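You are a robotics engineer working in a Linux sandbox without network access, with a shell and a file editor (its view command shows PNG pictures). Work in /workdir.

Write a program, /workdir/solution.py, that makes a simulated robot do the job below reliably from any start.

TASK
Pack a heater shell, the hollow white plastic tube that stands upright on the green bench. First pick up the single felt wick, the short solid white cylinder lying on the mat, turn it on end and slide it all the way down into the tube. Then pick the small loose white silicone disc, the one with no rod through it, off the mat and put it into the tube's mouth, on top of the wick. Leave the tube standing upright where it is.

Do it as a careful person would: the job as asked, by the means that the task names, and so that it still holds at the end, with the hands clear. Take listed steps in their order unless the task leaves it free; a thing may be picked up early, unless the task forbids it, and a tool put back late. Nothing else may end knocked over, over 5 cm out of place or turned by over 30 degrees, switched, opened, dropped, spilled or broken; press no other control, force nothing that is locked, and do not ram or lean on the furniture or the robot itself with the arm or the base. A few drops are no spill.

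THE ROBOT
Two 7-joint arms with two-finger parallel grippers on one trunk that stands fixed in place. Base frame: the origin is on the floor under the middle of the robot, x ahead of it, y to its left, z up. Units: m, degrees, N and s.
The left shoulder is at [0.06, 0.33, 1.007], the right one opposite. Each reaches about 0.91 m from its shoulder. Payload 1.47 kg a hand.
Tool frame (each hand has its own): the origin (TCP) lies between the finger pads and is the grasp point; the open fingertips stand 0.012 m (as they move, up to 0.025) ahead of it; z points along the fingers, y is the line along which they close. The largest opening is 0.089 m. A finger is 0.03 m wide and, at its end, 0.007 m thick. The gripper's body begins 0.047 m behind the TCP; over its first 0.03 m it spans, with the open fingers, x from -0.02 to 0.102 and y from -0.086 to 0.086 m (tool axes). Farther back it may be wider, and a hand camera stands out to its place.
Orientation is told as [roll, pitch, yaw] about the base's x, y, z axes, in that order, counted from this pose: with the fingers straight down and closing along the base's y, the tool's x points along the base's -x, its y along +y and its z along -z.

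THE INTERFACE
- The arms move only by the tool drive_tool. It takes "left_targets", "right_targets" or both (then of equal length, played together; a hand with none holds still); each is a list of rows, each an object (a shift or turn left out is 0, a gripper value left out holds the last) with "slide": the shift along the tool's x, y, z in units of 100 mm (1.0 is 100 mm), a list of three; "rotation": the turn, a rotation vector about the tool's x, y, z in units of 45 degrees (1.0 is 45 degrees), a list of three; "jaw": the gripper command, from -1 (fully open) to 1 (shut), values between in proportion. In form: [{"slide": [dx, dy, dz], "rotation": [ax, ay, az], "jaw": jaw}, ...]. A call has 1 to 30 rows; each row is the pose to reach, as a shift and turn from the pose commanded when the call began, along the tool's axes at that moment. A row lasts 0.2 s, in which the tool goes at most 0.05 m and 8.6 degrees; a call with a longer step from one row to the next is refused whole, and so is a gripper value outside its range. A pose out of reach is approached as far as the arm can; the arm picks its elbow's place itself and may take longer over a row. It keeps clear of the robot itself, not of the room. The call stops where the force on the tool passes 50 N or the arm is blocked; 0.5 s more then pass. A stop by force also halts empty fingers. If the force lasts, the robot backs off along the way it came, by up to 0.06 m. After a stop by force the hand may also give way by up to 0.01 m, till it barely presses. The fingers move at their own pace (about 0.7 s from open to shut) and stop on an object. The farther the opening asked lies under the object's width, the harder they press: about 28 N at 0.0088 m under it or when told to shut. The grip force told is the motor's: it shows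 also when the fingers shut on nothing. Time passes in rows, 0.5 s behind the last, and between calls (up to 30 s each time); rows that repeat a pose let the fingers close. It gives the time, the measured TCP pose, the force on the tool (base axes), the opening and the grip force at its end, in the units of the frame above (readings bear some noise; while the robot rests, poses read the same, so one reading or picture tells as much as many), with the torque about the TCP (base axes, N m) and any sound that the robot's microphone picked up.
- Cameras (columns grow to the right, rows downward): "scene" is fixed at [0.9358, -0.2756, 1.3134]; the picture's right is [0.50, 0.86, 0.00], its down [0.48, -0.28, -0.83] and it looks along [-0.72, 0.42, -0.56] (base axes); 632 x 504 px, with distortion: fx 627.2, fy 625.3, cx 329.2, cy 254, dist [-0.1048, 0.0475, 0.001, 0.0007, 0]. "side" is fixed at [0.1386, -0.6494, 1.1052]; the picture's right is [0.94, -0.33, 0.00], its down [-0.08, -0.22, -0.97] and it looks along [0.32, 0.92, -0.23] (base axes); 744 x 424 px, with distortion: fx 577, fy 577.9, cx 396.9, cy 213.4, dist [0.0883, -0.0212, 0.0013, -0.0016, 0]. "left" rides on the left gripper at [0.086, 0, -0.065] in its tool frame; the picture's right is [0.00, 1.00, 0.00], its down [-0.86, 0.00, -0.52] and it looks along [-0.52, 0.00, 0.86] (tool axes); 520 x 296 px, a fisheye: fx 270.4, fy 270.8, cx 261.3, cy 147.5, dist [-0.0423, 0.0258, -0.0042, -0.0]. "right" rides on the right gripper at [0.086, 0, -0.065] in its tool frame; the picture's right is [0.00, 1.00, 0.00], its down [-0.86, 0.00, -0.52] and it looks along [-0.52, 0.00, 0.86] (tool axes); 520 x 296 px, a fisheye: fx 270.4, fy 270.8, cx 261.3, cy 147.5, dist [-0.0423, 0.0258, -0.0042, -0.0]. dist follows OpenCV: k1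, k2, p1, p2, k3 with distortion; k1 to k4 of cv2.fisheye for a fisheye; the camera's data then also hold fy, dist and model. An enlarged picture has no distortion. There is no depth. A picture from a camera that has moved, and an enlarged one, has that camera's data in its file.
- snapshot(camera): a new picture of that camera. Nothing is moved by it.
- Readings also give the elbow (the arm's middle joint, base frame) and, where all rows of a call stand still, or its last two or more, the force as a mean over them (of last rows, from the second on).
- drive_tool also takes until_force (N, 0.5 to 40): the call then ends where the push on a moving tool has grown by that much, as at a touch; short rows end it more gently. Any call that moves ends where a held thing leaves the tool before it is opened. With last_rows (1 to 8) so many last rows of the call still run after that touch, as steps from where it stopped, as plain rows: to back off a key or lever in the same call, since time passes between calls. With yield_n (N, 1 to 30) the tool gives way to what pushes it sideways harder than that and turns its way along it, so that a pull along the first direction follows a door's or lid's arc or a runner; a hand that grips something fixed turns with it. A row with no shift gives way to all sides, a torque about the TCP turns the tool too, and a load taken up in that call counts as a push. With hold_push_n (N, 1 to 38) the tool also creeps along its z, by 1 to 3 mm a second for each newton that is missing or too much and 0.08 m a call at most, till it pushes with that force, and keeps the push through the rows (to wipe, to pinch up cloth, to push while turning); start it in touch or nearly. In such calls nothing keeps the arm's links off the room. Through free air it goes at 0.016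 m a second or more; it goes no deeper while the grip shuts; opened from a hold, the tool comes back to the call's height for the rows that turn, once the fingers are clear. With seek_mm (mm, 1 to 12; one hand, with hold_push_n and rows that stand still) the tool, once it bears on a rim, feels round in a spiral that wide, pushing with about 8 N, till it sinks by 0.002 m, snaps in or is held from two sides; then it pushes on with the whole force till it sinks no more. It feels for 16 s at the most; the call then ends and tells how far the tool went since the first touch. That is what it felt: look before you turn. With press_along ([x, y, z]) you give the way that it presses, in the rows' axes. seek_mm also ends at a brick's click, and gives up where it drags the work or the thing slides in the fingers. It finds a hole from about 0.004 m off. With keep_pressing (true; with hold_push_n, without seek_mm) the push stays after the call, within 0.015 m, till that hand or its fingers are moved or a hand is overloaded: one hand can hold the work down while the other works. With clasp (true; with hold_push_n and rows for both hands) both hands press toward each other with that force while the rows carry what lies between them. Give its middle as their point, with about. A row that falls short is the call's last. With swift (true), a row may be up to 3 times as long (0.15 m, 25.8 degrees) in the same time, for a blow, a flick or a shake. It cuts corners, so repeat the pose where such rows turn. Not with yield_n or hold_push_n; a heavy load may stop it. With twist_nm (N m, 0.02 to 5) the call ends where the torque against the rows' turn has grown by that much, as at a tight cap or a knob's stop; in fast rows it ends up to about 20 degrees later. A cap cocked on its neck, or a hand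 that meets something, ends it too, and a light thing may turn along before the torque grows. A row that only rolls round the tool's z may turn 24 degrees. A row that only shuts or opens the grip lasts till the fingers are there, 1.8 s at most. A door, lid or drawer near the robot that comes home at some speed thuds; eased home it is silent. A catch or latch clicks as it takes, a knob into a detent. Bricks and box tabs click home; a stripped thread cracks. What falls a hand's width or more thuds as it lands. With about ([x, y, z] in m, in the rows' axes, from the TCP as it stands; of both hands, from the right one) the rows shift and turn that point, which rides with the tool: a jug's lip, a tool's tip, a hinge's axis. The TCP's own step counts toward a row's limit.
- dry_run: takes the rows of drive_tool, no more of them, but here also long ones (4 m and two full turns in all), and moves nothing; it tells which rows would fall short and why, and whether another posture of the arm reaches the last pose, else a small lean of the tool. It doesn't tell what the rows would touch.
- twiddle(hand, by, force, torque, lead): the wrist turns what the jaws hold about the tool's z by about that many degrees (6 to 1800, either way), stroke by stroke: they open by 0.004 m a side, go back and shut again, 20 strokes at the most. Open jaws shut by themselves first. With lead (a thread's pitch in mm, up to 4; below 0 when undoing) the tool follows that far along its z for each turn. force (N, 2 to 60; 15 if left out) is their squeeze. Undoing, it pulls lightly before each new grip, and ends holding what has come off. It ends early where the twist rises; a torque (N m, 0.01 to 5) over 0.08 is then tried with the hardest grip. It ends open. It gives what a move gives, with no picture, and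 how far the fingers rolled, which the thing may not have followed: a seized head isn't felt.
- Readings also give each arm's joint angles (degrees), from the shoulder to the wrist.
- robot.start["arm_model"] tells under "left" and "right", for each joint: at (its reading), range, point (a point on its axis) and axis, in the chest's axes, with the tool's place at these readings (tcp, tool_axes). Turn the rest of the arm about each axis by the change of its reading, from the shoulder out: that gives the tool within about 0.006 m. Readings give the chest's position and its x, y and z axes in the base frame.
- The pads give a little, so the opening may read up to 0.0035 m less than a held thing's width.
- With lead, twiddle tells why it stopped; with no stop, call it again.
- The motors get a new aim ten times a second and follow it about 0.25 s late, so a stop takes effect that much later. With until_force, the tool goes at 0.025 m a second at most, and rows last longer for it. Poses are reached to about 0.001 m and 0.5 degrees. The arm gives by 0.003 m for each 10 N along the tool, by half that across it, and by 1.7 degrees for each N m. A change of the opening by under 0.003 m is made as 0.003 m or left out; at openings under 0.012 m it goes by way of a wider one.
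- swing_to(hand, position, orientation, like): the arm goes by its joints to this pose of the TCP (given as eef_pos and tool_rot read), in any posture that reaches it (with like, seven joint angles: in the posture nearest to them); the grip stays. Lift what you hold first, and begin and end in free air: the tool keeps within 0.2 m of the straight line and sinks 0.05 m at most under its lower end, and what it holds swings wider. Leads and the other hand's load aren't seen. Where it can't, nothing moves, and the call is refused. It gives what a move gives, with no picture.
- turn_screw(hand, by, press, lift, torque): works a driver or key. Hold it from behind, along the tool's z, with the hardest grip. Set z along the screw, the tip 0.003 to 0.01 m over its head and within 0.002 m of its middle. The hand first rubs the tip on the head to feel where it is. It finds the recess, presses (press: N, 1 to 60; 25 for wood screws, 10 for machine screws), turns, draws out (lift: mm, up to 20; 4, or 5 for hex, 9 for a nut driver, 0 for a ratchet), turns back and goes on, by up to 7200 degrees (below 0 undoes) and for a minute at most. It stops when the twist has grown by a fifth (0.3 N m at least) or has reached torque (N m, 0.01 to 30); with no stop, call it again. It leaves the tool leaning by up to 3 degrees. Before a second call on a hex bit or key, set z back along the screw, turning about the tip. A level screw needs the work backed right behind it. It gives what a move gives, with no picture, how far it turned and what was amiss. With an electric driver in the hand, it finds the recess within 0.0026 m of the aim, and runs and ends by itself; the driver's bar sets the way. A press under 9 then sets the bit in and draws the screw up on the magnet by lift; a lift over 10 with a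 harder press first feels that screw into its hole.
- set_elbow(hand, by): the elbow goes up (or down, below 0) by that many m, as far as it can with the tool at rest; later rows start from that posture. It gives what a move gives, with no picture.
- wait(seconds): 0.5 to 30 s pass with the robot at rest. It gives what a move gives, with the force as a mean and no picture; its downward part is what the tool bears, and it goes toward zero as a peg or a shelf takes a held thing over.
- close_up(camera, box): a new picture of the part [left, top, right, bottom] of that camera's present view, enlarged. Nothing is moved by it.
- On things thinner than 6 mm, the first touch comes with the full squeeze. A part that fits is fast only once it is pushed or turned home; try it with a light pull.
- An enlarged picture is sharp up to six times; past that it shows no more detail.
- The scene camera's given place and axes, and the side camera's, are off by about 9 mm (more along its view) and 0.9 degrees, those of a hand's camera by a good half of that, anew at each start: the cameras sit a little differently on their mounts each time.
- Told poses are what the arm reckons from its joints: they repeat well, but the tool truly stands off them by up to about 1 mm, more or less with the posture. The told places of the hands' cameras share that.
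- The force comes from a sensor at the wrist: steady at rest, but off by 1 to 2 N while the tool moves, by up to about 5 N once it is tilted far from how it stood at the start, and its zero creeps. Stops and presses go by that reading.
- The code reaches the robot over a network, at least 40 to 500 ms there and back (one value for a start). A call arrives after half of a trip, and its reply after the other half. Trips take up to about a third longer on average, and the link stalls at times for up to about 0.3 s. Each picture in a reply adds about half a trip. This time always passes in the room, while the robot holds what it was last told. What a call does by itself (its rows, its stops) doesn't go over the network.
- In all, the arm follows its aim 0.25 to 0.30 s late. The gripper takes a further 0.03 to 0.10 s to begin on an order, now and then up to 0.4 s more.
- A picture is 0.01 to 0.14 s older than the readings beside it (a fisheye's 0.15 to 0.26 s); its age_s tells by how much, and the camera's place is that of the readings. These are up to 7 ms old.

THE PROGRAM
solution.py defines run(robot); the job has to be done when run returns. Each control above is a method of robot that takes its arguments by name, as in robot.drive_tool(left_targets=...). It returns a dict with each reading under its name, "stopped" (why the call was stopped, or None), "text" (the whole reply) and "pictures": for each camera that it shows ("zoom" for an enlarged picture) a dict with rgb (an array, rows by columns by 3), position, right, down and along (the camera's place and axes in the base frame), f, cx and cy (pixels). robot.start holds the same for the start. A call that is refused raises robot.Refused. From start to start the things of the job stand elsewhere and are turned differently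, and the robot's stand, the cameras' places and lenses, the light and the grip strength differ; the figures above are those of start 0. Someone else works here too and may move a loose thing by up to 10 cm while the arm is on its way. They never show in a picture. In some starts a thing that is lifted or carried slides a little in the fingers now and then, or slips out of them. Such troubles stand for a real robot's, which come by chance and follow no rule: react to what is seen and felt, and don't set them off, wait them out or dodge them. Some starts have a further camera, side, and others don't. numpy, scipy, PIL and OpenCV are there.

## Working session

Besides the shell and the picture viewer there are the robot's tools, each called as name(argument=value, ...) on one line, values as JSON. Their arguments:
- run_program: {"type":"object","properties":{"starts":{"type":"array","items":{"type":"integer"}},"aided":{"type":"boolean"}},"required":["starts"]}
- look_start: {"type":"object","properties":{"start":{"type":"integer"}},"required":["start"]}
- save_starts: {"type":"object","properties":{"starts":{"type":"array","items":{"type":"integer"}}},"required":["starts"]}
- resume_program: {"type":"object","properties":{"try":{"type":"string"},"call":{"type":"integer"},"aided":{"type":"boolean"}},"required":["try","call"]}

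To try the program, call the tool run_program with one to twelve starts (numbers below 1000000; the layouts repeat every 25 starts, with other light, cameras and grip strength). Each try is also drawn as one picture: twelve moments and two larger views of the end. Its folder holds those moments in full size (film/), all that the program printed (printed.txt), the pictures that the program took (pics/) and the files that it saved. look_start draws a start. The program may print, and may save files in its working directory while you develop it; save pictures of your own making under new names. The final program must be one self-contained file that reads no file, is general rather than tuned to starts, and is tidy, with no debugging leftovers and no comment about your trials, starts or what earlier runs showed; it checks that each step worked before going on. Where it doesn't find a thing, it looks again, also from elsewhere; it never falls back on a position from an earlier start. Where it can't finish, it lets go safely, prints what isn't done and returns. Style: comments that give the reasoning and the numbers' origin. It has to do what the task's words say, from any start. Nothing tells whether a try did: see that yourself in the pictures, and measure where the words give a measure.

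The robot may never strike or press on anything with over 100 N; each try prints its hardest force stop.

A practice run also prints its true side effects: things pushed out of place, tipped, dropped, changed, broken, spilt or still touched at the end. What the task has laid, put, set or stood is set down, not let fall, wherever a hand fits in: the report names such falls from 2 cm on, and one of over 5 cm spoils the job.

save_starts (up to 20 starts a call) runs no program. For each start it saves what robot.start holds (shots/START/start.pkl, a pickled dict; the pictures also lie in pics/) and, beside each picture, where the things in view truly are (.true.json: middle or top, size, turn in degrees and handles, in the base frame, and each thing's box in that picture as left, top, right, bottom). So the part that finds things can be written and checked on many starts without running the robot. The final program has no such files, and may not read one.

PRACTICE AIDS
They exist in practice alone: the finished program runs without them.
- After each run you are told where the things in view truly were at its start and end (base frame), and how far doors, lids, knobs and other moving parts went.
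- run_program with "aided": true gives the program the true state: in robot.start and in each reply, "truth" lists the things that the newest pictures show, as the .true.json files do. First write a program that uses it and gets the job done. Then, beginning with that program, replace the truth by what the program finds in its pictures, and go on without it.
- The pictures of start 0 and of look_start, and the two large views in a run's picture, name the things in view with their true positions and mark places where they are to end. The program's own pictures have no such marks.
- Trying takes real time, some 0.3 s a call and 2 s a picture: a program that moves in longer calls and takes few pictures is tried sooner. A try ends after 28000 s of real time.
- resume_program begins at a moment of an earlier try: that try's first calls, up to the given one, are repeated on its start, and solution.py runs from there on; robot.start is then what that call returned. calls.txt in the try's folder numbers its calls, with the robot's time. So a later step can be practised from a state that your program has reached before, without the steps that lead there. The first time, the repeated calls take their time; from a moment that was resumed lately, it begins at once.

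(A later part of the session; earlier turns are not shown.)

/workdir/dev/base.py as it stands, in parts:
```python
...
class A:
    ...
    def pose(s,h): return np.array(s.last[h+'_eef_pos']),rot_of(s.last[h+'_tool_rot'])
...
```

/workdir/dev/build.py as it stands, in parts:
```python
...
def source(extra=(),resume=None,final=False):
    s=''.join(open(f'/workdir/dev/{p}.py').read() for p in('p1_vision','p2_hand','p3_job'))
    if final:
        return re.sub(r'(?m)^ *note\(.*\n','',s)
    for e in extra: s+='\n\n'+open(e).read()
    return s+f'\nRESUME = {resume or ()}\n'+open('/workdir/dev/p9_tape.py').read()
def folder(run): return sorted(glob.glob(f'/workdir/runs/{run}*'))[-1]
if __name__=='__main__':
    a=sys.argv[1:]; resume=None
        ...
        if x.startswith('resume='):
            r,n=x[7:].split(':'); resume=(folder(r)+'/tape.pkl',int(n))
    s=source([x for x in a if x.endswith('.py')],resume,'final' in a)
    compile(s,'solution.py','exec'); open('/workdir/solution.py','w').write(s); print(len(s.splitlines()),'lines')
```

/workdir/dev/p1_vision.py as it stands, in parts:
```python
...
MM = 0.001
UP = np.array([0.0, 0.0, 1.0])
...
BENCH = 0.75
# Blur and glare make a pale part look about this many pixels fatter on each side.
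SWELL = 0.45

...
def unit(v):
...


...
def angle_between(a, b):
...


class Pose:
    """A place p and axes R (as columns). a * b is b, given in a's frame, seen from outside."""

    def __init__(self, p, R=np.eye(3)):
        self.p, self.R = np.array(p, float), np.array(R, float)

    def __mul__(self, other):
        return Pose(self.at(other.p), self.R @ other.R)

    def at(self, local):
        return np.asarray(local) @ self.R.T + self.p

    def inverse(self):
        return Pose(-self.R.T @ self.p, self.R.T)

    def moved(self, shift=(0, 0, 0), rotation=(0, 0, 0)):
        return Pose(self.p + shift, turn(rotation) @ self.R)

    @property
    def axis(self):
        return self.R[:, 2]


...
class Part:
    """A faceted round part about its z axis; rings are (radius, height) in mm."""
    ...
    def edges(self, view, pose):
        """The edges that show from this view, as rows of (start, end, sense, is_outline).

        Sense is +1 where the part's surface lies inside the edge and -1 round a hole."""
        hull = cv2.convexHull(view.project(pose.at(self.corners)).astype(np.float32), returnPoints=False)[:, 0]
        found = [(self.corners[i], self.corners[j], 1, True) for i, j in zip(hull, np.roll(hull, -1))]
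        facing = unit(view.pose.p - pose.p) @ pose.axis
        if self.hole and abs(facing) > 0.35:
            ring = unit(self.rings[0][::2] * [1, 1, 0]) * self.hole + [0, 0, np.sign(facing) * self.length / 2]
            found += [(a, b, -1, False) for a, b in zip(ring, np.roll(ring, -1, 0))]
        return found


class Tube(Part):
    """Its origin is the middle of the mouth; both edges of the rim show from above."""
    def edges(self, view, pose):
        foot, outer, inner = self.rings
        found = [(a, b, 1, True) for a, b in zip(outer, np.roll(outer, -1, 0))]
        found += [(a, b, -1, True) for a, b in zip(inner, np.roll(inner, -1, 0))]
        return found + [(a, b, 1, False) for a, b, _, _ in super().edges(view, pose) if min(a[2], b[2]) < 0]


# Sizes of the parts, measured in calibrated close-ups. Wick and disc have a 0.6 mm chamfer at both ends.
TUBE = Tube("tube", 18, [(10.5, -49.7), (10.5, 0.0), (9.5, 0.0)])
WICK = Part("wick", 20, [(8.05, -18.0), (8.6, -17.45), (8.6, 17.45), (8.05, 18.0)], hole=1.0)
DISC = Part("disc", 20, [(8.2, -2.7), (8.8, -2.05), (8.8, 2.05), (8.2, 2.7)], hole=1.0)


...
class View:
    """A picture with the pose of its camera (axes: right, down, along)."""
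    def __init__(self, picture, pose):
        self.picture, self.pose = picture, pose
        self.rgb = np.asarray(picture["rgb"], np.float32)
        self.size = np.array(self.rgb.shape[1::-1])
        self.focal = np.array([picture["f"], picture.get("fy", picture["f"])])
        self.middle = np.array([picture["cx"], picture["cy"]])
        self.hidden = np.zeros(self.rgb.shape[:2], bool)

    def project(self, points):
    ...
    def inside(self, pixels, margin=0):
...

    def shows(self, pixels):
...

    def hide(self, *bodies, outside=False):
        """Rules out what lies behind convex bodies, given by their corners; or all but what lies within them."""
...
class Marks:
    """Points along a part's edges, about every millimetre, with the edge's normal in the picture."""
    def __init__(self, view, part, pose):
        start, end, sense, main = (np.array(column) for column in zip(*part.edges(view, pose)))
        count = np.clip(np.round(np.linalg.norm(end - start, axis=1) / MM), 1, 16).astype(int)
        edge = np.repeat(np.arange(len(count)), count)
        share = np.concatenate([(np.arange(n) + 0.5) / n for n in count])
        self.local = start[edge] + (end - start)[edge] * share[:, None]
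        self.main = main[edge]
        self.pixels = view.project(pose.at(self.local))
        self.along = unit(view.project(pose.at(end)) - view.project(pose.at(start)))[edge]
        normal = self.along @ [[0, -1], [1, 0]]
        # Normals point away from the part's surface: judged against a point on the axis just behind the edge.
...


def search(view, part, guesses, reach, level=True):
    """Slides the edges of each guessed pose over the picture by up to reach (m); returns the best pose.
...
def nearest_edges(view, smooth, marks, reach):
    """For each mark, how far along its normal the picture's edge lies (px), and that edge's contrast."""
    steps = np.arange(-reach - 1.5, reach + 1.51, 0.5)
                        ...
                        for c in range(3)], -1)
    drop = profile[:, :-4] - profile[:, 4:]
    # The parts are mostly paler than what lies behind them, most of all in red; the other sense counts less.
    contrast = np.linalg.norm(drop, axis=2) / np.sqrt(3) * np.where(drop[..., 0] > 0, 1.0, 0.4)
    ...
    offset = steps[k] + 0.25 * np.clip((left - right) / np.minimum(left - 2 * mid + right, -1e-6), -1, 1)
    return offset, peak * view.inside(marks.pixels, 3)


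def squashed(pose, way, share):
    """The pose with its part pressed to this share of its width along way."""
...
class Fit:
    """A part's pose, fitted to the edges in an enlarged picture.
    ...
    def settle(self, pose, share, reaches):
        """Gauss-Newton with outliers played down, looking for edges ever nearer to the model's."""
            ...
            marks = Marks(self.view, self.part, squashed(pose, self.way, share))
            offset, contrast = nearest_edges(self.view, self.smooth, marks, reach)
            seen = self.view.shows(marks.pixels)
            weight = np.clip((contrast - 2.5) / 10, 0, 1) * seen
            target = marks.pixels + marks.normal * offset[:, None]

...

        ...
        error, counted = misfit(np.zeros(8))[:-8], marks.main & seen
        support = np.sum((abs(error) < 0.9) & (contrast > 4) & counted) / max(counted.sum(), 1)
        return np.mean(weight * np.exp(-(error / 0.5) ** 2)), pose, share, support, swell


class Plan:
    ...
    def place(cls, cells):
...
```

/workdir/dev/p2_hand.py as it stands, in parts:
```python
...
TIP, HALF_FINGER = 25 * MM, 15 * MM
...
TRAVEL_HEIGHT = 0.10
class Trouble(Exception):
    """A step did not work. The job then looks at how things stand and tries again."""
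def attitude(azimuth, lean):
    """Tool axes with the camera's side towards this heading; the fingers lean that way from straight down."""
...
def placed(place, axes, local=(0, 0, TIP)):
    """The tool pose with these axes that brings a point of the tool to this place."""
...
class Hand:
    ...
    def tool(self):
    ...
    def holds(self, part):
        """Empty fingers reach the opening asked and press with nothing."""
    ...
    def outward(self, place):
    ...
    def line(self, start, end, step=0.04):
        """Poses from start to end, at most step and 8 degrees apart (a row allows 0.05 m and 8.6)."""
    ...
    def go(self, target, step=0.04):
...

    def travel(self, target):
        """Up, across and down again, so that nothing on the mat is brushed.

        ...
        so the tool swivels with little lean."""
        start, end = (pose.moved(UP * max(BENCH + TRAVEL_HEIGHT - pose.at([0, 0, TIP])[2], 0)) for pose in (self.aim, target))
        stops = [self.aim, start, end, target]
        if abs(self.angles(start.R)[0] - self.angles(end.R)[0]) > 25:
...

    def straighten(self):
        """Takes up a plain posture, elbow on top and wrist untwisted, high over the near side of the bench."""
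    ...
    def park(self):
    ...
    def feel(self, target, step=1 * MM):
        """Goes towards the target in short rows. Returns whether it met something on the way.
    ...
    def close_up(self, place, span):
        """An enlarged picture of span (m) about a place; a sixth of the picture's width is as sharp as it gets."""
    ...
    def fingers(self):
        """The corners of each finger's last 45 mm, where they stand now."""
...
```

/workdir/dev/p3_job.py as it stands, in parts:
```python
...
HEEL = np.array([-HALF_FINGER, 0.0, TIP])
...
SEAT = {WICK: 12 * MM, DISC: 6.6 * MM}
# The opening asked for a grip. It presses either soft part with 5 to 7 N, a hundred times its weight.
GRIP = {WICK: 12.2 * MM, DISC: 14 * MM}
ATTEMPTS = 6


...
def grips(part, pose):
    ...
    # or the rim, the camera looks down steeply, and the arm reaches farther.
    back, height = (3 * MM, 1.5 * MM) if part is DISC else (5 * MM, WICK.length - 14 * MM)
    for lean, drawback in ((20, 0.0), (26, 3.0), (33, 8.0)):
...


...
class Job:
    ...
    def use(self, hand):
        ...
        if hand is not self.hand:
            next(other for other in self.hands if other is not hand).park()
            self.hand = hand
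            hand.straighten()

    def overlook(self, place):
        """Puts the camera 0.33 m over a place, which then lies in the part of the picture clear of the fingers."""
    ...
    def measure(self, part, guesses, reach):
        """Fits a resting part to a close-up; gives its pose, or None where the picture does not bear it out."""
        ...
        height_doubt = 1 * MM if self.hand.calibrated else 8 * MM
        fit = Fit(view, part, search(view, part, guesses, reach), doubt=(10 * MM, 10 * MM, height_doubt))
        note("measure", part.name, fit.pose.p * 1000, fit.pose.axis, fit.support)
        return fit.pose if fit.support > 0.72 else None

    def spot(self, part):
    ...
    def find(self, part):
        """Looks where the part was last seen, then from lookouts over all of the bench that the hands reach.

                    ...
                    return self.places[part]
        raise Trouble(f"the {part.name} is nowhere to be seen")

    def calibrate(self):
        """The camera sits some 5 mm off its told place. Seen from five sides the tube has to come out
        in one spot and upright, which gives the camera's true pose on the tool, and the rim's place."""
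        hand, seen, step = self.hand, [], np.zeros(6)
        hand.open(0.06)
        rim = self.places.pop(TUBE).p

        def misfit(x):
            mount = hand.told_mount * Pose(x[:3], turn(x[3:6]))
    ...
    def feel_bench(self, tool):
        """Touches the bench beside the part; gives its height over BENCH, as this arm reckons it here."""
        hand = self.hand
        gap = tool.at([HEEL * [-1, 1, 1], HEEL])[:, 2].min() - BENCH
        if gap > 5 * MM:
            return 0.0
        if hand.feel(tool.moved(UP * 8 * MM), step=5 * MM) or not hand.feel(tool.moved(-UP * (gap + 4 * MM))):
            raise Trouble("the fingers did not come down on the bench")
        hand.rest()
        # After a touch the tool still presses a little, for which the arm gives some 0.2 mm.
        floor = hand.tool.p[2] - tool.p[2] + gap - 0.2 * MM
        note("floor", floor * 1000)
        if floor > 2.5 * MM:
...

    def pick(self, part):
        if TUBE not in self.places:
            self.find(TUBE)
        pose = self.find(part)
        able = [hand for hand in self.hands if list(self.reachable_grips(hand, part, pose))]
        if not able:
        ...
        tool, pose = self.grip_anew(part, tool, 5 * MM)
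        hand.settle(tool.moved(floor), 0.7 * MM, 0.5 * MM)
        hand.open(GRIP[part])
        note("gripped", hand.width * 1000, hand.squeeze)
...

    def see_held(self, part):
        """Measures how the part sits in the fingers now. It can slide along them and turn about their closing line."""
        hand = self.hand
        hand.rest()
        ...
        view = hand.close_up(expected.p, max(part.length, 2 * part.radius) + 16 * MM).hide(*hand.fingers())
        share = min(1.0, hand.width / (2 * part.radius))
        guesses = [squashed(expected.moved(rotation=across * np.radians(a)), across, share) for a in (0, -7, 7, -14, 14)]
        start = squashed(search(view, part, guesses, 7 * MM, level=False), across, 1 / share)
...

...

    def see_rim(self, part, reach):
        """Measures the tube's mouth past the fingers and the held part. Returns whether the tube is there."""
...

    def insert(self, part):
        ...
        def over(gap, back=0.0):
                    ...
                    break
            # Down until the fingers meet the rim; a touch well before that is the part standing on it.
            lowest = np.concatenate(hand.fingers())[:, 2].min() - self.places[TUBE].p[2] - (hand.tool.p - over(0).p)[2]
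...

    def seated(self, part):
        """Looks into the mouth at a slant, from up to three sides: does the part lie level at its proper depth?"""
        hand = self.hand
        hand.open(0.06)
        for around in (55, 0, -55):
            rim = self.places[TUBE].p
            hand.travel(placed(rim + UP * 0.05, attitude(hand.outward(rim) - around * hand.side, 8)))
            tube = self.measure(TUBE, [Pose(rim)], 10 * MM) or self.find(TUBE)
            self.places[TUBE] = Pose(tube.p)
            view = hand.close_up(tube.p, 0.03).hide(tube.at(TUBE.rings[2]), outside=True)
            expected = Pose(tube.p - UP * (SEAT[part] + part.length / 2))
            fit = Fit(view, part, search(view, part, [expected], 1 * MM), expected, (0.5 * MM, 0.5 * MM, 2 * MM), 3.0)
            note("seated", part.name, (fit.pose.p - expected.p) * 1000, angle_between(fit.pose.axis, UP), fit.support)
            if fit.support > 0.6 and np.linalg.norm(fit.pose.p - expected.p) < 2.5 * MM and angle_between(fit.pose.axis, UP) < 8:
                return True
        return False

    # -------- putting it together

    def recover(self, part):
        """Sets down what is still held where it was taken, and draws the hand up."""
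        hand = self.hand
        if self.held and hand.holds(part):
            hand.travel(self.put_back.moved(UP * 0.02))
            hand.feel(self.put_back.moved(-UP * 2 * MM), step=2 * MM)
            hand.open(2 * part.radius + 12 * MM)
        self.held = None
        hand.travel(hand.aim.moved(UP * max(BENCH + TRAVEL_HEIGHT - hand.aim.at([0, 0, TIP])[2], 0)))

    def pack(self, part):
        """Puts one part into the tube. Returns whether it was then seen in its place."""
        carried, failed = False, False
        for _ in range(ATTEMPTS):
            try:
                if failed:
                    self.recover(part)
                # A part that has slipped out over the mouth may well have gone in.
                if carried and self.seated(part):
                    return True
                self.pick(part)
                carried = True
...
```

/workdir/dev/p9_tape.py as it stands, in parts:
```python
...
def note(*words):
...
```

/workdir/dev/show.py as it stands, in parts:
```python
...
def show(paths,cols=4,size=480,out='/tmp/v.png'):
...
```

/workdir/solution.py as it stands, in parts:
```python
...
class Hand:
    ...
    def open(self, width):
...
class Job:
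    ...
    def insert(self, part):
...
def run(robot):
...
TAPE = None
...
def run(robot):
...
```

View /tmp/v.png

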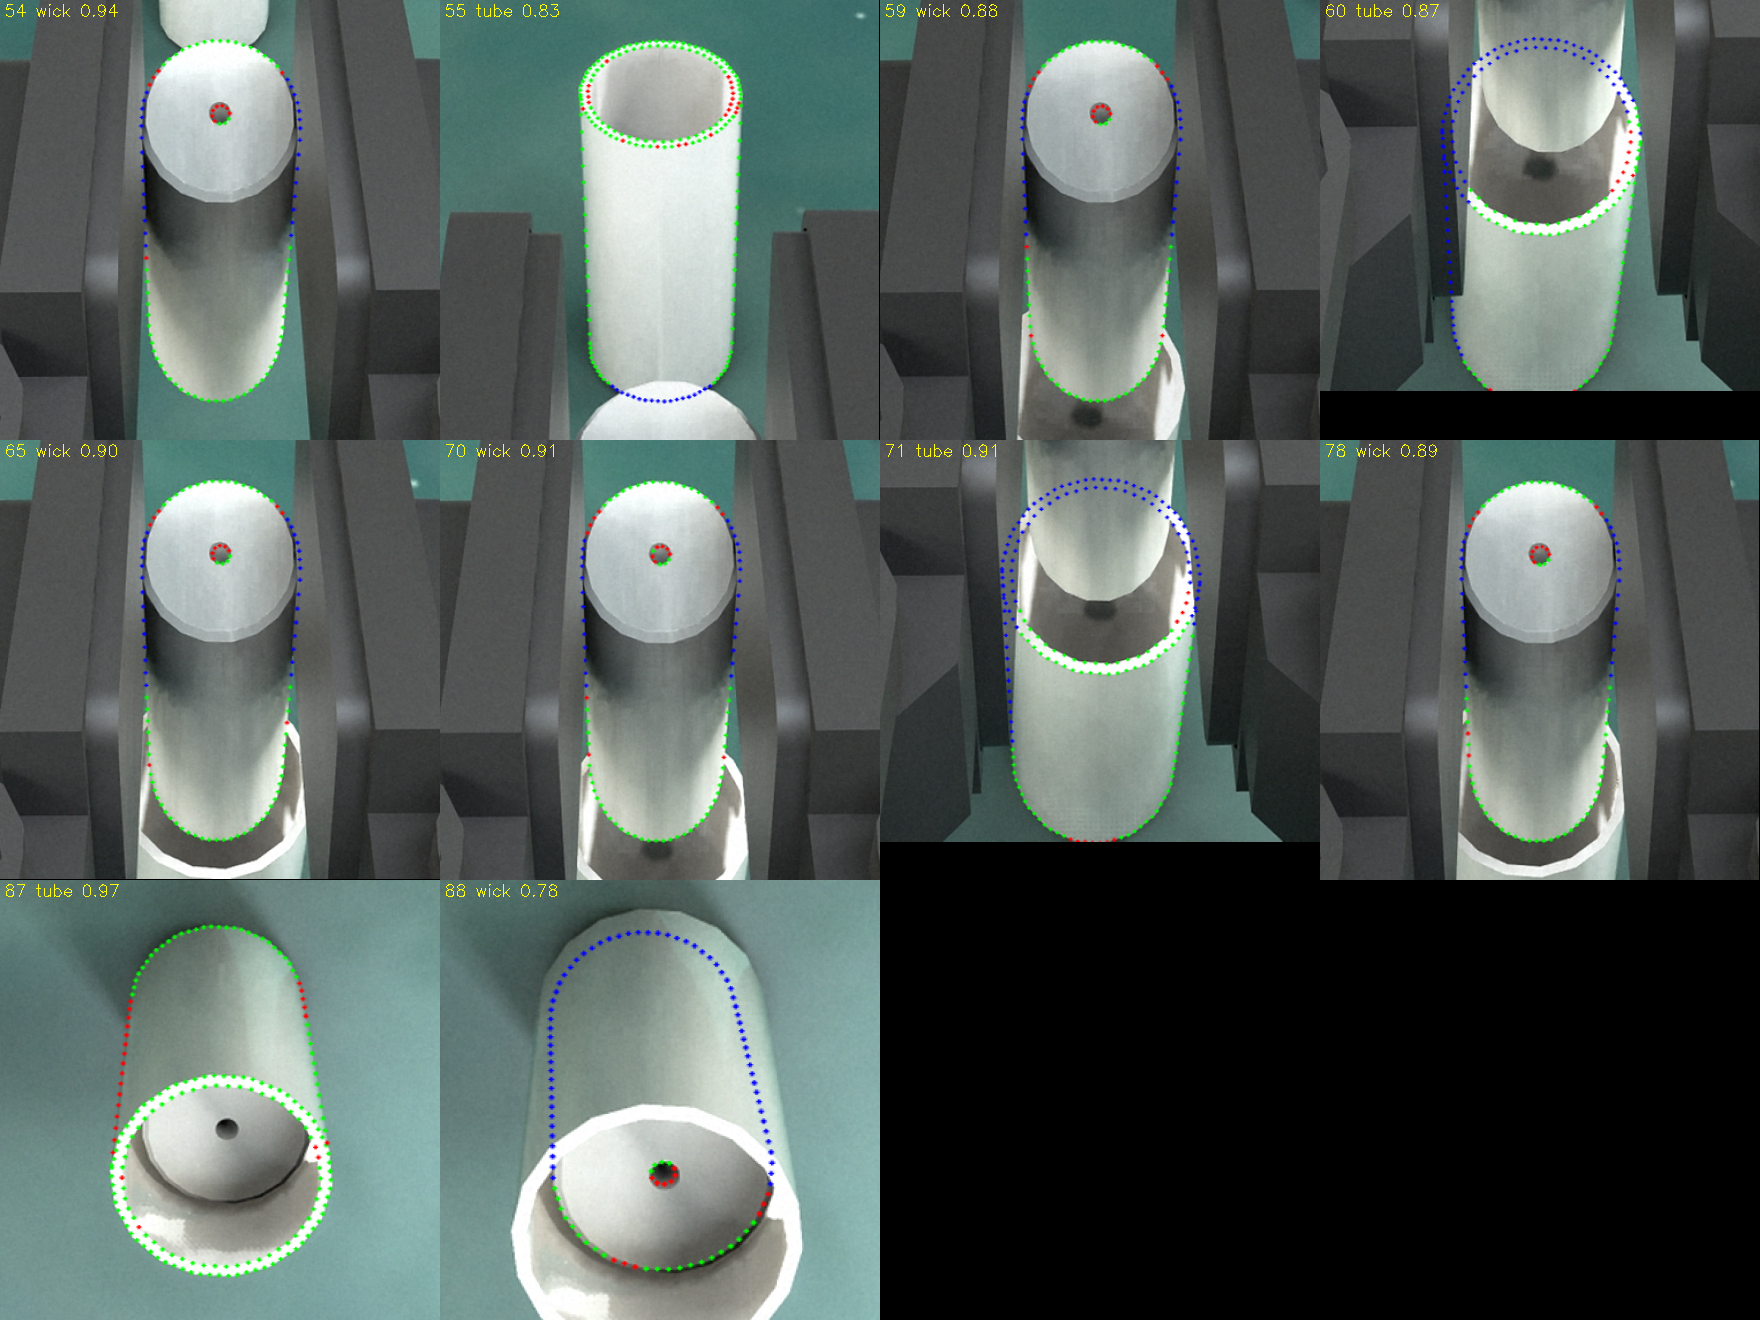

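```bash
cd /workdir && mkdir -p dev/old3 && cp dev/p[123]_*.py dev/old3/ && cat > dev/replay.py <<'EOF'
"""replay.py RUN [from] [to] [new] [refit]: replays a tape with the run's own program (new: the current one), drawing every fit.
refit: the recorded fits are done again by the current code."""
import sys,types,pickle,re,io,contextlib; sys.path.insert(0,'/workdir/dev')
import build,numpy as np,cv2
from show import show
def load(run,extra=(),count=10**6,new=False):
    res=(build.folder(run)+'/tape.pkl',count)
    if new or extra: src=build.source(extra,res)
    else:
        src=open(build.folder(run)+'/solution.py').read()
        if '\nRESUME = ' in src: src=re.sub(r'\nRESUME = .*\n',f'\nRESUME = {res}\n',src)
    S=types.ModuleType('S'); exec(compile(src,'sol','exec'),S.__dict__); return S
def draw(S,fit,crop=True):
    view=fit.view; im=np.ascontiguousarray(view.rgb.astype(np.uint8)); m=S.Marks(view,fit.part,S.squashed(fit.pose,fit.way,fit.share))
    off,con,*more=S.nearest_edges(view,fit.smooth,m,2.5); hid=~view.shows(m.pixels); blown=more[0] if more else 0*hid
    for p,o,c,h,b in zip(m.pixels,off,con,hid,blown):
        cv2.circle(im,tuple(int(x) for x in np.round(p*16)),18,(0,0,255) if h else (255,160,0) if b else (0,255,0) if abs(o-fit.swell)<0.9 and c>4 else (255,0,0),-1,cv2.LINE_AA,4)
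    if crop:
        lo,hi=m.pixels.min(0),m.pixels.max(0); c=(lo+hi)/2; h=(hi-lo).max()/2+35
        x0,y0=np.maximum(c-h,0).astype(int); im=im[y0:int(c[1]+h),x0:int(c[0]+h)]
    return im if im.size else np.zeros((10,10,3),np.uint8)
def replay(run,extra=(),quiet=False,new=False):
    S=load(run,extra,new=new); fits=[]; init=S.Fit.__init__
    def hooked(self,*a,**k):
        init(self,*a,**k); self.args=(a,k); self.n=S.TAPE.n; fits.append((S.TAPE.n,self))
    S.Fit.__init__=hooked
    if quiet: S.note=lambda *a:None
    try:
        with contextlib.redirect_stdout(io.StringIO() if quiet else sys.stdout): S.run(None)
    except S.TapeEnd: pass
    except Exception:
        import traceback; traceback.print_exc(limit=-3)
    return S,fits
def refit(N,f,part=None,**more):
    a,k=f.args; v=N.View(f.view.picture,N.Pose(f.view.pose.p,f.view.pose.R)); v.hidden=f.view.hidden
    a=[N.Pose(x.p,x.R) if hasattr(x,'R') else x for x in a[2:]]
    return N.Fit(v,getattr(N,(part or f.part.name).upper()),*a,**{**k,**more})
if __name__=='__main__':
    a=[x for x in sys.argv[1:] if not x.endswith('.py') and x not in('new','refit')]
    S,fits=replay(a[0],[x for x in sys.argv[1:] if x.endswith('.py')],quiet='new' not in sys.argv,new='new' in sys.argv)
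    lo,hi=(int(a[1]) if len(a)>1 else 0),(int(a[2]) if len(a)>2 else 10**6)
    last={n:f for n,f in fits if lo<=n<=hi}
    if 'refit' in sys.argv:
        S=load(a[0],new=True)
        for n,f in last.items():
            g=last[n]=refit(S,f); d=(g.pose.p-f.pose.p)*1000; s=S.unit(f.pose.p-f.view.pose.p)
            print(n,f.part.name,f'{f.support:.2f}->{g.support:.2f}',d.round(2),'along sight',round(d@s,2),'axis',round(S.angle_between(f.pose.axis,g.pose.axis),2),'share',round(g.share,3),'swell',round(g.swell,2))
    ims=[(f'{n} {f.part.name} {f.support:.2f}',draw(S,f)) for n,f in last.items()]
    if ims: show(ims,4 if len(ims)<=12 else 6,440 if len(ims)<=12 else 320)
EOF
python3 - <<'EOF'
import re
p='/workdir/dev/p1_vision.py'; s=open(p).read()
s=s.replace("SWELL = 0.45","SWELL = 0.9")
s=s.replace('''        facing = unit(view.pose.p - pose.p) @ pose.axis
        if self.hole and abs(facing) > 0.35:
            ring = unit(self.rings[0][::2] * [1, 1, 0]) * self.hole + [0, 0, np.sign(facing) * self.length / 2]
            found += [(a, b, -1, False) for a, b in zip(ring, np.roll(ring, -1, 0))]
        return found
''','''        sight = unit(view.pose.p - pose.p) @ pose.R
        if self.hole and abs(sight[2]) > 0.35:
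            # An end faces the camera: its pinhole shows, and its near edge against the part's side.
            pinhole = unit(self.rings[0][::2] * [1, 1, 0]) * self.hole + [0, 0, np.sign(sight[2]) * self.length / 2]
            found += [(a, b, -1, False) for a, b in sides(pinhole)]
            found += [(a, b, 1, False) for a, b in sides(self.rings[2 if sight[2] > 0 else 1]) if unit((a + b)[:2]) @ sight[:2] > 0.3]
        return found
''')
s=s.replace('''        found = [(self.corners[i], self.corners[j], 1, True) for i, j in zip(hull, np.roll(hull, -1))]
''','''        found = [(a, b, 1, True) for a, b in sides(self.corners[hull])]
''')
s=s.replace('''        found = [(a, b, 1, True) for a, b in zip(outer, np.roll(outer, -1, 0))]
        found += [(a, b, -1, True) for a, b in zip(inner, np.roll(inner, -1, 0))]
''','''        found = [(a, b, 1, True) for a, b in sides(outer)] + [(a, b, -1, True) for a, b in sides(inner)]
''')
s=s.replace('''class Pose:
''','''def sides(polygon):
    return zip(polygon, np.roll(polygon, -1, 0))


class Pose:
''')
s=s.replace('''TUBE = Tube("tube", 18, [(10.5, -49.7), (10.5, 0.0), (9.5, 0.0)])
WICK = Part("wick", 20, [(8.05, -18.0), (8.6, -17.45), (8.6, 17.45), (8.05, 18.0)], hole=1.0)
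DISC = Part("disc", 20, [(8.2, -2.7), (8.8, -2.05), (8.8, 2.05), (8.2, 2.7)], hole=1.0)
''','''TUBE = Tube("tube", 18, [(10.24, -49.06), (10.41, 0.0), (9.54, 0.0)])
WICK = Part("wick", 20, [(7.96, -17.9), (8.51, -17.35), (8.51, 17.35), (7.96, 17.9)], hole=1.13)
DISC = Part("disc", 20, [(8.11, -2.68), (8.71, -2.03), (8.71, 2.03), (8.11, 2.68)], hole=1.05)
# The tube's outline ends at its rounded foot, 0.9 mm over the bench.
TUBE.length = 50 * MM
''')
s=s.replace('''    """For each mark, how far along its normal the picture's edge lies (px), and that edge's contrast."""''',
'''    """For each mark: how far along its normal the picture's edge lies (px), that edge's contrast,
    and whether the picture is burnt out there, so that white on white cannot show."""''')
s=s.replace('''    drop = profile[:, :-4] - profile[:, 4:]
''','''    burnt = profile[:, abs(steps) < 3.1].max(axis=2).min(axis=1) > 230
    drop = profile[:, :-4] - profile[:, 4:]
''')
s=s.replace('''    return offset, peak * view.inside(marks.pixels, 3)
''','''    return offset, peak * view.inside(marks.pixels, 3), burnt
''')
s=s.replace('''            offset, contrast = nearest_edges(self.view, self.smooth, marks, reach)
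            seen = self.view.shows(marks.pixels)
            weight = np.clip((contrast - 2.5) / 10, 0, 1) * seen
''','''            offset, contrast, burnt = nearest_edges(self.view, self.smooth, marks, reach)
            seen = self.view.shows(marks.pixels)
            weight = np.clip((contrast - 2.5) / 10, 0, 1) * seen * ~burnt
''')
s=s.replace('''        support = np.sum((abs(error) < 0.9) & (contrast > 4) & counted) / max(counted.sum(), 1)
''','''        support = np.sum((abs(error) < 0.9) & (contrast > 4) & counted & ~burnt) / max(np.sum(counted & ~burnt), 0.5 * counted.sum(), 1)
''')
open(p,'w').write(s)
EOF
python3 dev/replay.py 011_start0 refit 0 200; python3 dev/replay.py 011_start0 refit 54 95 >/dev/null
```

```text
9 tube 0.21->0.31 [-2.71  1.63 -4.58] along sight 5.56 axis 1.37 share 1.0 swell 0.64
10 tube 0.83->0.92 [ 0.45 -0.76  1.57] along sight -1.8 axis 0.39 share 1.0 swell 0.62
14 wick 1.00->1.00 [ 0.21 -0.11  0.35] along sight -0.42 axis 0.38 share 1.0 swell 0.43
18 tube 0.94->1.00 [0.24 0.21 0.72] along sight -0.79 axis 0.37 share 1.0 swell 0.97
21 tube 0.86->0.98 [ 0.22 -0.08  0.61] along sight -0.66 axis 0.35 share 1.0 swell 0.96
24 tube 0.96->0.99 [-0.24  0.24  0.65] along sight -0.73 axis 0.36 share 1.0 swell 0.81
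27 tube 0.98->1.00 [0.   0.25 0.59] along sight -0.64 axis 0.34 share 1.0 swell 0.77
30 tube 0.91->1.00 [-0.02 -0.01  0.8 ] along sight -0.8 axis 4.27 share 1.0 swell 0.88
36 wick 0.99->0.99 [-0.   -0.02  0.21] along sight -0.21 axis 0.11 share 1.0 swell 0.91
40 wick 1.00->1.00 [ 0.08 -0.07  0.07] along sight -0.12 axis 0.49 share 1.0 swell 0.78
46 wick 0.86->0.84 [ 0.28 -0.3   0.25] along sight -0.48 axis 0.32 share 1.0 swell 0.7
54 wick 0.92->0.85 [-0.12  0.16 -0.3 ] along sight 0.34 axis 0.74 share 0.809 swell 0.74
55 tube 0.52->0.92 [ 0.13 -1.38  1.2 ] along sight -1.83 axis 0.48 share 1.0 swell 1.12
59 tube 0.82->1.00 [ 0.   -0.    1.04] along sight -1.04 axis 0.19 share 1.0 swell 0.92
62 wick 0.95->0.81 [-0.08 -0.01  0.01] along sight -0.01 axis 0.67 share 0.808 swell 0.62
63 tube 0.52->0.94 [ 0.11 -1.33  1.16] along sight -1.77 axis 0.45 share 1.0 swell 1.17
67 tube 0.88->0.81 [-0.53  0.35 -0.77] along sight 0.77 axis 16.63 share 1.0 swell 0.99
70 wick 0.95->0.95 [-0.03  0.15 -0.18] along sight 0.23 axis 0.63 share 0.808 swell 0.55
71 tube 0.49->0.89 [ 0.11 -1.28  1.11] along sight -1.7 axis 0.43 share 1.0 swell 1.21
81 tube 0.97->1.00 [-0.01  0.36  0.73] along sight -0.82 axis 0.36 share 1.0 swell 0.93
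82 wick 0.11->0.14 [ 0.08 -0.07 -0.46] along sight 0.46 axis 0.82 share 1.0 swell 0.89
85 tube 0.95->1.00 [0.25 0.19 0.66] along sight -0.73 axis 0.37 share 1.0 swell 0.95
86 wick 0.07->0.18 [-0.04  0.   -0.23] along sight 0.23 axis 0.59 share 1.0 swell 0.8
89 tube 0.71->0.97 [ 0.32 -0.11  0.73] along sight -0.81 axis 0.37 share 1.0 swell 1.14
93 tube 0.12->0.19 [0.1  0.01 0.3 ] along sight -0.31 axis 0.34 share 1.0 swell 0.5
94 tube 0.94->1.00 [-0.01 -0.01  0.95] along sight -0.95 axis 0.61 share 1.0 swell 0.83
95 wick 0.98->0.98 [-0.01 -0.01  0.18] along sight -0.18 axis 0.04 share 1.0 swell 0.56
99 wick 0.96->0.97 [-0.11 -0.16  0.25] along sight -0.25 axis 0.34 share 1.0 swell 0.84
105 wick 0.97->0.97 [0.13 0.16 0.37] along sight -0.37 axis 0.17 share 1.0 swell 0.83
109 wick 1.00->1.00 [ 0.1  -0.09  0.1 ] along sight -0.17 axis 0.48 share 1.0 swell 0.78
115 wick 0.87->0.87 [ 0.27 -0.26  0.22] along sight -0.44 axis 0.28 share 1.0 swell 0.72
123 wick 0.93->0.95 [-0.03  0.17 -0.22] along sight 0.27 axis 0.66 share 0.821 swell 0.57
124 tube 0.71->0.97 [ 0.1  -1.09  0.91] along sight -1.43 axis 0.45 share 1.0 swell 1.05
128 wick 0.93->0.95 [-0.02  0.17 -0.27] along sight 0.32 axis 0.7 share 0.82 swell 0.53
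129 tube 0.96->1.00 [ 0.03 -0.24  0.53] along sight -0.58 axis 0.36 share 1.0 swell 1.07
132 wick 0.92->0.93 [-0.    0.17 -0.26] along sight 0.31 axis 0.69 share 0.821 swell 0.51
141 tube 0.98->0.99 [-0.01  0.33  0.68] along sight -0.75 axis 0.36 share 1.0 swell 0.87
142 wick 0.73->0.63 [ 0.11 -0.02 -0.42] along sight 0.4 axis 1.38 share 1.0 swell 0.66
146 disc 1.00->1.00 [-0.   -0.01  0.01] along sight -0.01 axis 0.77 share 1.0 swell 0.68
152 disc 1.00->1.00 [ 0.03  0.02 -0.09] along sight 0.09 axis 1.41 share 1.0 swell 0.77
156 disc 1.00->1.00 [0.23 0.17 0.71] along sight -0.76 axis 0.16 share 1.0 swell 0.89
162 disc 1.00->1.00 [0.26 0.19 0.64] along sight -0.72 axis 0.15 share 1.0 swell 0.86
169 disc 1.00->1.00 [0.27 0.19 0.65] along sight -0.73 axis 0.16 share 1.004 swell 0.76
170 tube 0.80->0.99 [0.04 0.01 0.43] along sight -0.43 axis 0.77 share 1.0 swell 1.05
174 disc 0.96->0.94 [0.26 0.19 0.65] along sight -0.73 axis 0.13 share 1.003 swell 0.76
175 tube 1.00->1.00 [0.23 0.16 0.64] along sight -0.7 axis 0.32 share 1.0 swell 0.96
178 disc 0.98->0.98 [0.27 0.2  0.68] along sight -0.76 axis 0.23 share 1.002 swell 0.84
181 disc 0.92->0.92 [0.3  0.21 0.74] along sight -0.82 axis 0.44 share 1.003 swell 0.81
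187 tube 0.83->0.99 [-0.01  0.34  0.7 ] along sight -0.78 axis 0.36 share 1.0 swell 1.02
188 disc 1.00->1.00 [-0.01  0.22  0.51] along sight -0.56 axis 0.07 share 1.0 swell 1.0
```

View /tmp/v.png

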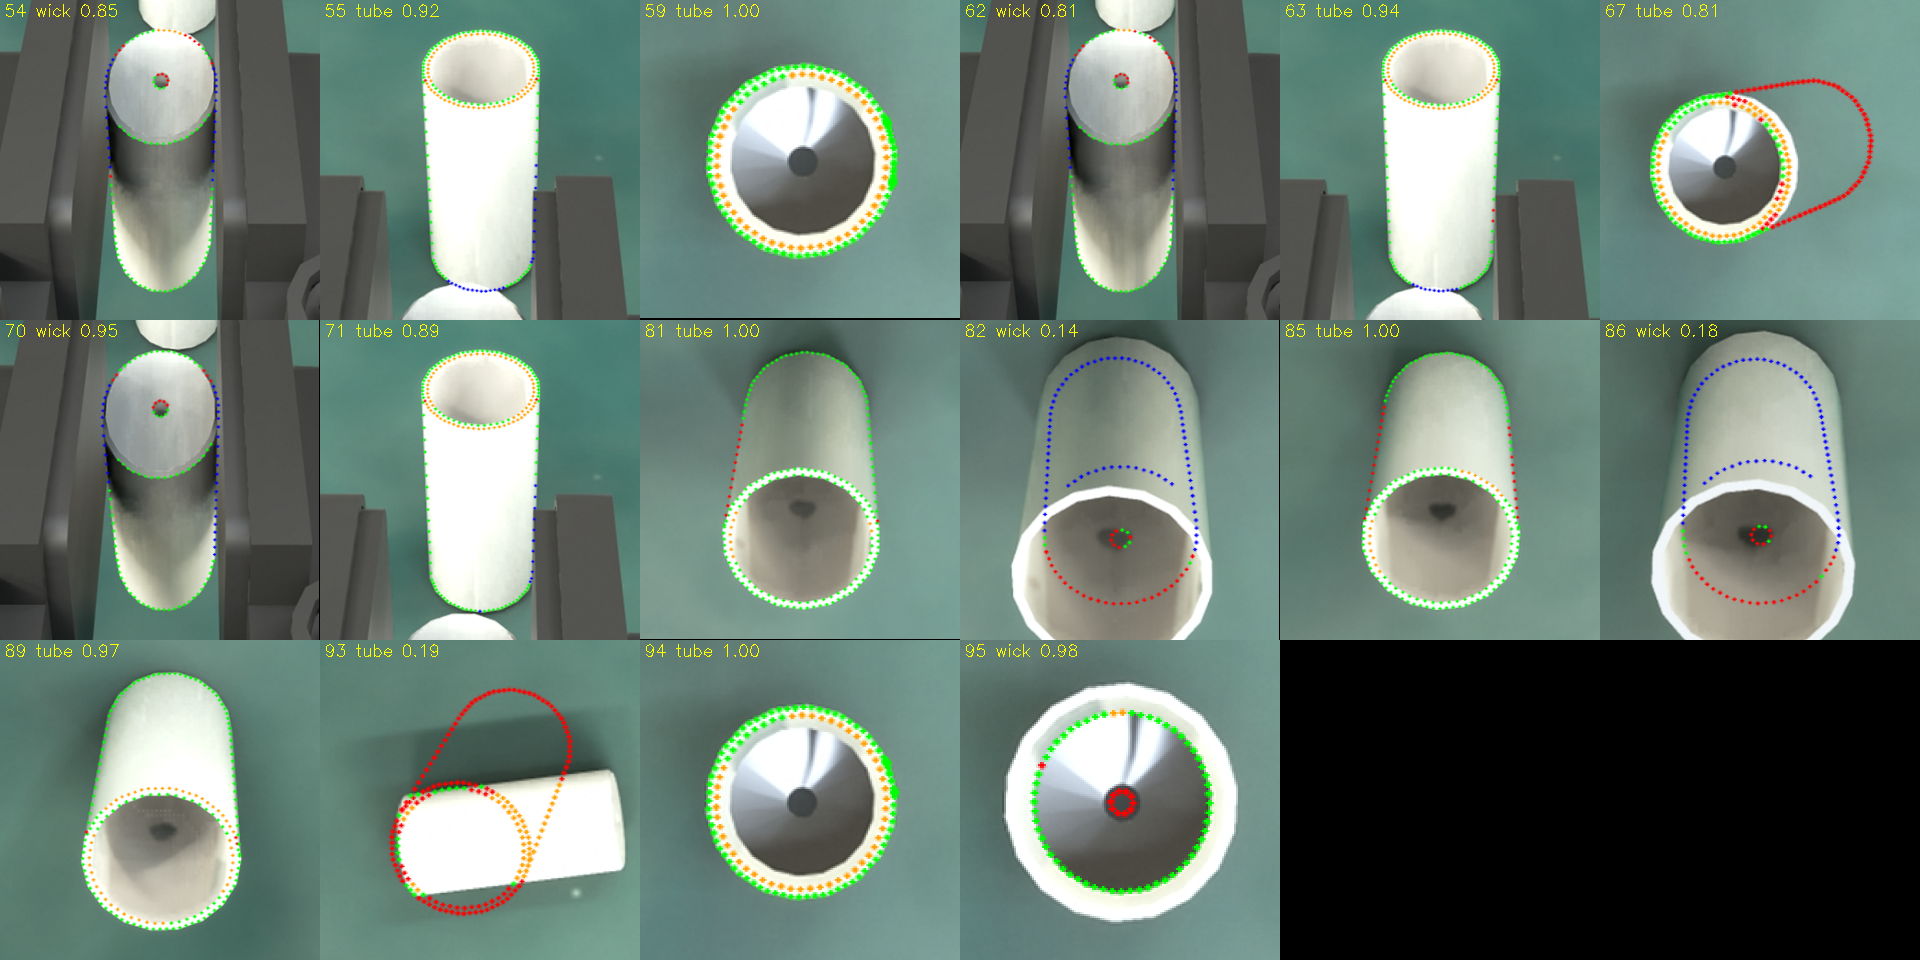

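```bash
cd /workdir && python3 - <<'EOF'
p='/workdir/dev/p1_vision.py'; s=open(p).read()
s=s.replace('''        self.hidden = np.zeros(self.rgb.shape[:2], bool)
''','''        # What cannot show: these pixels, and all under this height.
        self.hidden, self.lowest = np.zeros(self.rgb.shape[:2], bool), -np.inf
''')
s=s.replace('''        self.local = start[edge] + (end - start)[edge] * share[:, None]
        self.main = main[edge]
''','''        local = start[edge] + (end - start)[edge] * share[:, None]
        above = pose.at(local)[:, 2] > min(view.lowest, pose.p[2])
        self.local, edge = local[above], edge[above]
        self.main = main[edge]
''')
open(p,'w').write(s)

p='/workdir/dev/p3_job.py'; s=open(p).read()
def rep(a,b):
    global s
    assert s.count(a)==1,(s.count(a),a)
    s=s.replace(a,b)
rep('''# The opening asked for a grip. It presses either soft part with 5 to 7 N, a hundred times its weight.
GRIP = {WICK: 12.2 * MM, DISC: 14 * MM}
ATTEMPTS = 6
''','''# The opening asked for a grip. It presses the felt with some 5 N and the silicone with 8 N, hundreds of times their weight.
GRIP = {WICK: 11 * MM, DISC: 14 * MM}
ATTEMPTS = 8
''')
rep('''(3 * MM, 1.5 * MM) if part is DISC''','''(2 * MM, 2 * MM) if part is DISC''')
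rep('''        fit = Fit(view, part, search(view, part, guesses, reach), doubt=(10 * MM, 10 * MM, height_doubt))
        note("measure", part.name, fit.pose.p * 1000, fit.pose.axis, fit.support)
        return fit.pose if fit.support > 0.72 else None
''','''        fit = Fit(view, part, search(view, part, guesses, reach), None, (10 * MM, 10 * MM, height_doubt), 1.5 if part is TUBE else 5.0)
        note("measure", part.name, fit.pose.p * 1000, fit.pose.axis, fit.support)
        return fit.pose if fit.support > 0.72 and abs((fit.pose.p - fit.expected.p)[2]) < 3 * height_doubt else None
''')
rep('''        raise Trouble(f"the {part.name} is nowhere to be seen")
''','''        raise Trouble(f"the {part.name} is nowhere to be seen")

    def rim(self):
        return (self.places.get(TUBE) or self.find(TUBE)).p
''')
rep('''        rim = self.places.pop(TUBE).p

''','''        rim = self.places.pop(TUBE).p

''')
rep('''        """Touches the bench beside the part; gives its height over BENCH, as this arm reckons it here."""
        hand = self.hand
        gap = tool.at([HEEL * [-1, 1, 1], HEEL])[:, 2].min() - BENCH
        if gap > 5 * MM:
            return 0.0
''','''        """Touches the bench beside the part; gives its height over BENCH, as this arm reckons it here."""
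        hand = self.hand
        gap = tool.at([HEEL * [-1, 1, 1], HEEL])[:, 2].min() - BENCH
        if gap > 5 * MM:
            return 0.0
''')
rep('''        # After a touch the tool still presses a little, for which the arm gives some 0.2 mm.
        floor = hand.tool.p[2] - tool.p[2] + gap - 0.2 * MM
''','''        floor = hand.tool.p[2] - tool.p[2] + gap
''')
rep('''        if TUBE not in self.places:
            self.find(TUBE)
        pose = self.find(part)
''','''        self.rim()
        pose = self.find(part)
''')
rep('''        hand.settle(tool.moved(floor), 0.7 * MM, 0.5 * MM)
''','''        # The camera's height on the tool is the least certain part of its calibration; the touch has settled it.
        misjudged = (pose.p + floor - self.places[part].p) * UP
        note("misjudged", misjudged * 1000)
        hand.mount = hand.mount.moved(misjudged @ hand.tool.R)
        self.places[TUBE] = self.places[TUBE].moved(misjudged)
        hand.settle(tool.moved(floor), 0.7 * MM, 0.5 * MM)
''')
rep('''    def see_held(self, part):
        """Measures how the part sits in the fingers now. It can slide along them and turn about their closing line."""
''','''    def see_held(self, part):
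        """Measures how the part sits in the fingers now. It can slide along them and turn about their closing line."""
''')
rep('''        share = min(1.0, hand.width / (2 * part.radius))
''','''        view.lowest = self.rim()[2]
        share = min(1.0, hand.width / (2 * part.radius))
''')
a=s.index("            # Down until the fingers meet the rim;"); b=s.index("    def seated(self, part):")
s=s[:a]+'''            free = np.concatenate(hand.fingers())[:, 2].min() - self.lower_end(part)
            if free < 1 * MM:
                raise Trouble(f"too little of the {part.name} stands out of the fingers")
            # Down until the fingers nearly meet the rim. If the part catches on the rim instead, that is felt,
            # or else it slides or tips in the fingers, which is seen.
            touched = hand.feel(over(-0.95 * free))
            self.see_held(part)
            entered = self.rim()[2] - self.lower_end(part)
            note("entered", entered * 1000, "of", free * 1000, touched, (hand.tool.p - over(0).p)[:2] * 1000, hand.readings[hand.name + "_joint angles"])
            if entered > 0.4 * free:
                hand.open(2 * part.radius + 8 * MM)
                self.held = None
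                hand.go(hand.aim.moved(UP * 0.03), step=0.01)
                return
        raise Trouble(f"the {part.name} does not go in")

'''+s[b:]
rep('''    def see_rim(self, part, reach):''','''    def lower_end(self, part):
        """The height of the highest point on the held part's lower face."""
        return (self.hand.tool * self.held).at(part.rings[0])[:, 2].max()

    def see_rim(self, part, reach):''')
a=s.index("    def seated(self, part):")
s=s[:a]+'''    def seated(self, part):
        """Looks into the mouth at a slant, from up to three sides: does the part lie level at its proper depth?"""
        for around in (55, 0, -55, 55):
            rim, hand = self.rim(), self.hand
            hand.open(0.06)
            hand.travel(placed(rim + UP * 0.05, attitude(hand.outward(rim) - around * hand.side, 8)))
            tube = self.measure(TUBE, [Pose(rim)], 10 * MM)
            if not tube:
                self.find(TUBE)
                continue
            self.places[TUBE] = Pose(tube.p)
            view = hand.close_up(tube.p, 0.03).hide(tube.at(TUBE.rings[2]), outside=True)
            expected = Pose(tube.p - UP * (SEAT[part] + part.length / 2))
            fit = Fit(view, part, search(view, part, [expected], 1 * MM), expected, (0.5 * MM, 0.5 * MM, 2 * MM), 3.0)
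            note("seated", part.name, (fit.pose.p - expected.p) * 1000, angle_between(fit.pose.axis, UP), fit.support)
            if fit.support > 0.5 and np.linalg.norm(fit.pose.p - expected.p) < 2.5 * MM and angle_between(fit.pose.axis, UP) < 8:
                return True
        return False

    # -------- putting it together

    def withdraw(self, part):
        """Sets down what is still held where it was taken, and draws the hand up."""
        hand = self.hand
        if self.held and hand.holds(part):
            hand.travel(self.put_back.moved(UP * 0.02))
            hand.feel(self.put_back.moved(-UP * 2 * MM), step=2 * MM)
            hand.open(2 * part.radius + 12 * MM)
        self.held = None
        if hand:
            hand.go(hand.raised(hand.aim))

    def pack(self, part):
        """Puts one part into the tube. Returns whether it was then seen in its place."""
        carried = False
        for attempts_left in range(ATTEMPTS, -1, -1):
            try:
                self.withdraw(part)
                # Also after a mishap: a part that has slipped out over the mouth may well have gone in.
                if carried and self.seated(part):
                    return True
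                if attempts_left:
                    self.pick(part)
                    carried = True
                    self.insert(part)
            except (Trouble, self.refused) as trouble:
                print(f"While packing the {part.name}: {trouble}")
        return False


def run(robot):
    job = Job(robot)
    if not job.pack(WICK):
        print("Not done: the wick is not seen at the bottom of the tube, so the disc is left where it lies.")
    elif not job.pack(DISC):
        print("Not done: the wick is in the tube, but the disc is not seen lying on it.")
    else:
        print("Done: the wick is at the bottom of the tube and the disc lies on it.")
    try:
        job.hand.park()
    except (Trouble, robot.Refused) as trouble:
        print(f"The hand is not parked: {trouble}")
'''
rep('''            next(other for other in self.hands if other is not hand).park()
            self.hand = hand
            hand.straighten()
''','''            self.hand = hand
            next(other for other in self.hands if other is not hand).park()
            hand.straighten()
''')
open(p,'w').write(s)

p='/workdir/dev/p2_hand.py'; s=open(p).read()
rep('''        start, end = (pose.moved(UP * max(BENCH + TRAVEL_HEIGHT - pose.at([0, 0, TIP])[2], 0)) for pose in (self.aim, target))
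''','''        start, end = self.raised(self.aim), self.raised(target)
''')
rep('''    def travel(self, target):''','''    @staticmethod
    def raised(pose):
        return pose.moved(UP * max(BENCH + TRAVEL_HEIGHT - pose.at([0, 0, TIP])[2], 0))

    def travel(self, target):''')
open(p,'w').write(s)
EOF
cat > /tmp/t1.py <<'EOF'
import sys; sys.path.insert(0,'/workdir/dev')
import replay as RP, numpy as np
from show import show
ims=[]
for run,ns in (('011_start0',(82,86,142,188)),('011_start1',(88,138))):
    S,fits=RP.replay(run,quiet=True); N=RP.load(run,new=True); F=dict(fits)
    for n in ns:
        f=F[n]; tube=RP.refit(N,F[n-1]).pose
        for part in (N.WICK,N.DISC):
            view=N.View(f.view.picture,N.Pose(f.view.pose.p,f.view.pose.R)).hide(tube.at(N.TUBE.rings[2]),outside=True)
            e=N.Pose(tube.p-N.UP*(N.SEAT[part]+part.length/2))
            g=N.Fit(view,part,N.search(view,part,[e],1e-3),e,(.5e-3,.5e-3,2e-3),3.0)
            print(run,n,part.name,((g.pose.p-e.p)*1e3).round(2),round(N.angle_between(g.pose.axis,N.UP),1),round(g.support,2))
            ims.append((f'{n} {part.name} {g.support:.2f}',RP.draw(N,g,False)))
show(ims,4,440)
EOF
python3 /tmp/t1.py
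```

```text
011_start0 82 wick [ 0.15 -0.1   1.08] 2.2 0.14
011_start0 82 disc [-1.01 -0.17  1.62] 3.2 0.32
011_start0 86 wick [-0.03 -0.03  2.53] 2.2 0.14
011_start0 86 disc [-0.83  0.8   1.37] 3.0 0.28
011_start0 142 wick [-0.02 -0.23 -1.48] 1.8 0.67
011_start0 142 disc [-0.05  0.13 -4.07] 2.8 0.52
011_start0 188 wick [ 0.11 -0.51  4.06] 0.5 0.71
011_start0 188 disc [ 0.49  0.2  -0.04] 0.2 1.0
011_start1 88 wick [-0.11 -0.25 -1.6 ] 2.6 0.79
011_start1 88 disc [ 0.51  0.22 -2.62] 5.3 0.45
011_start1 138 wick [0.42 0.59 7.33] 0.7 1.0
011_start1 138 disc [ 0.26 -0.26 -0.1 ] 0.4 1.0
```

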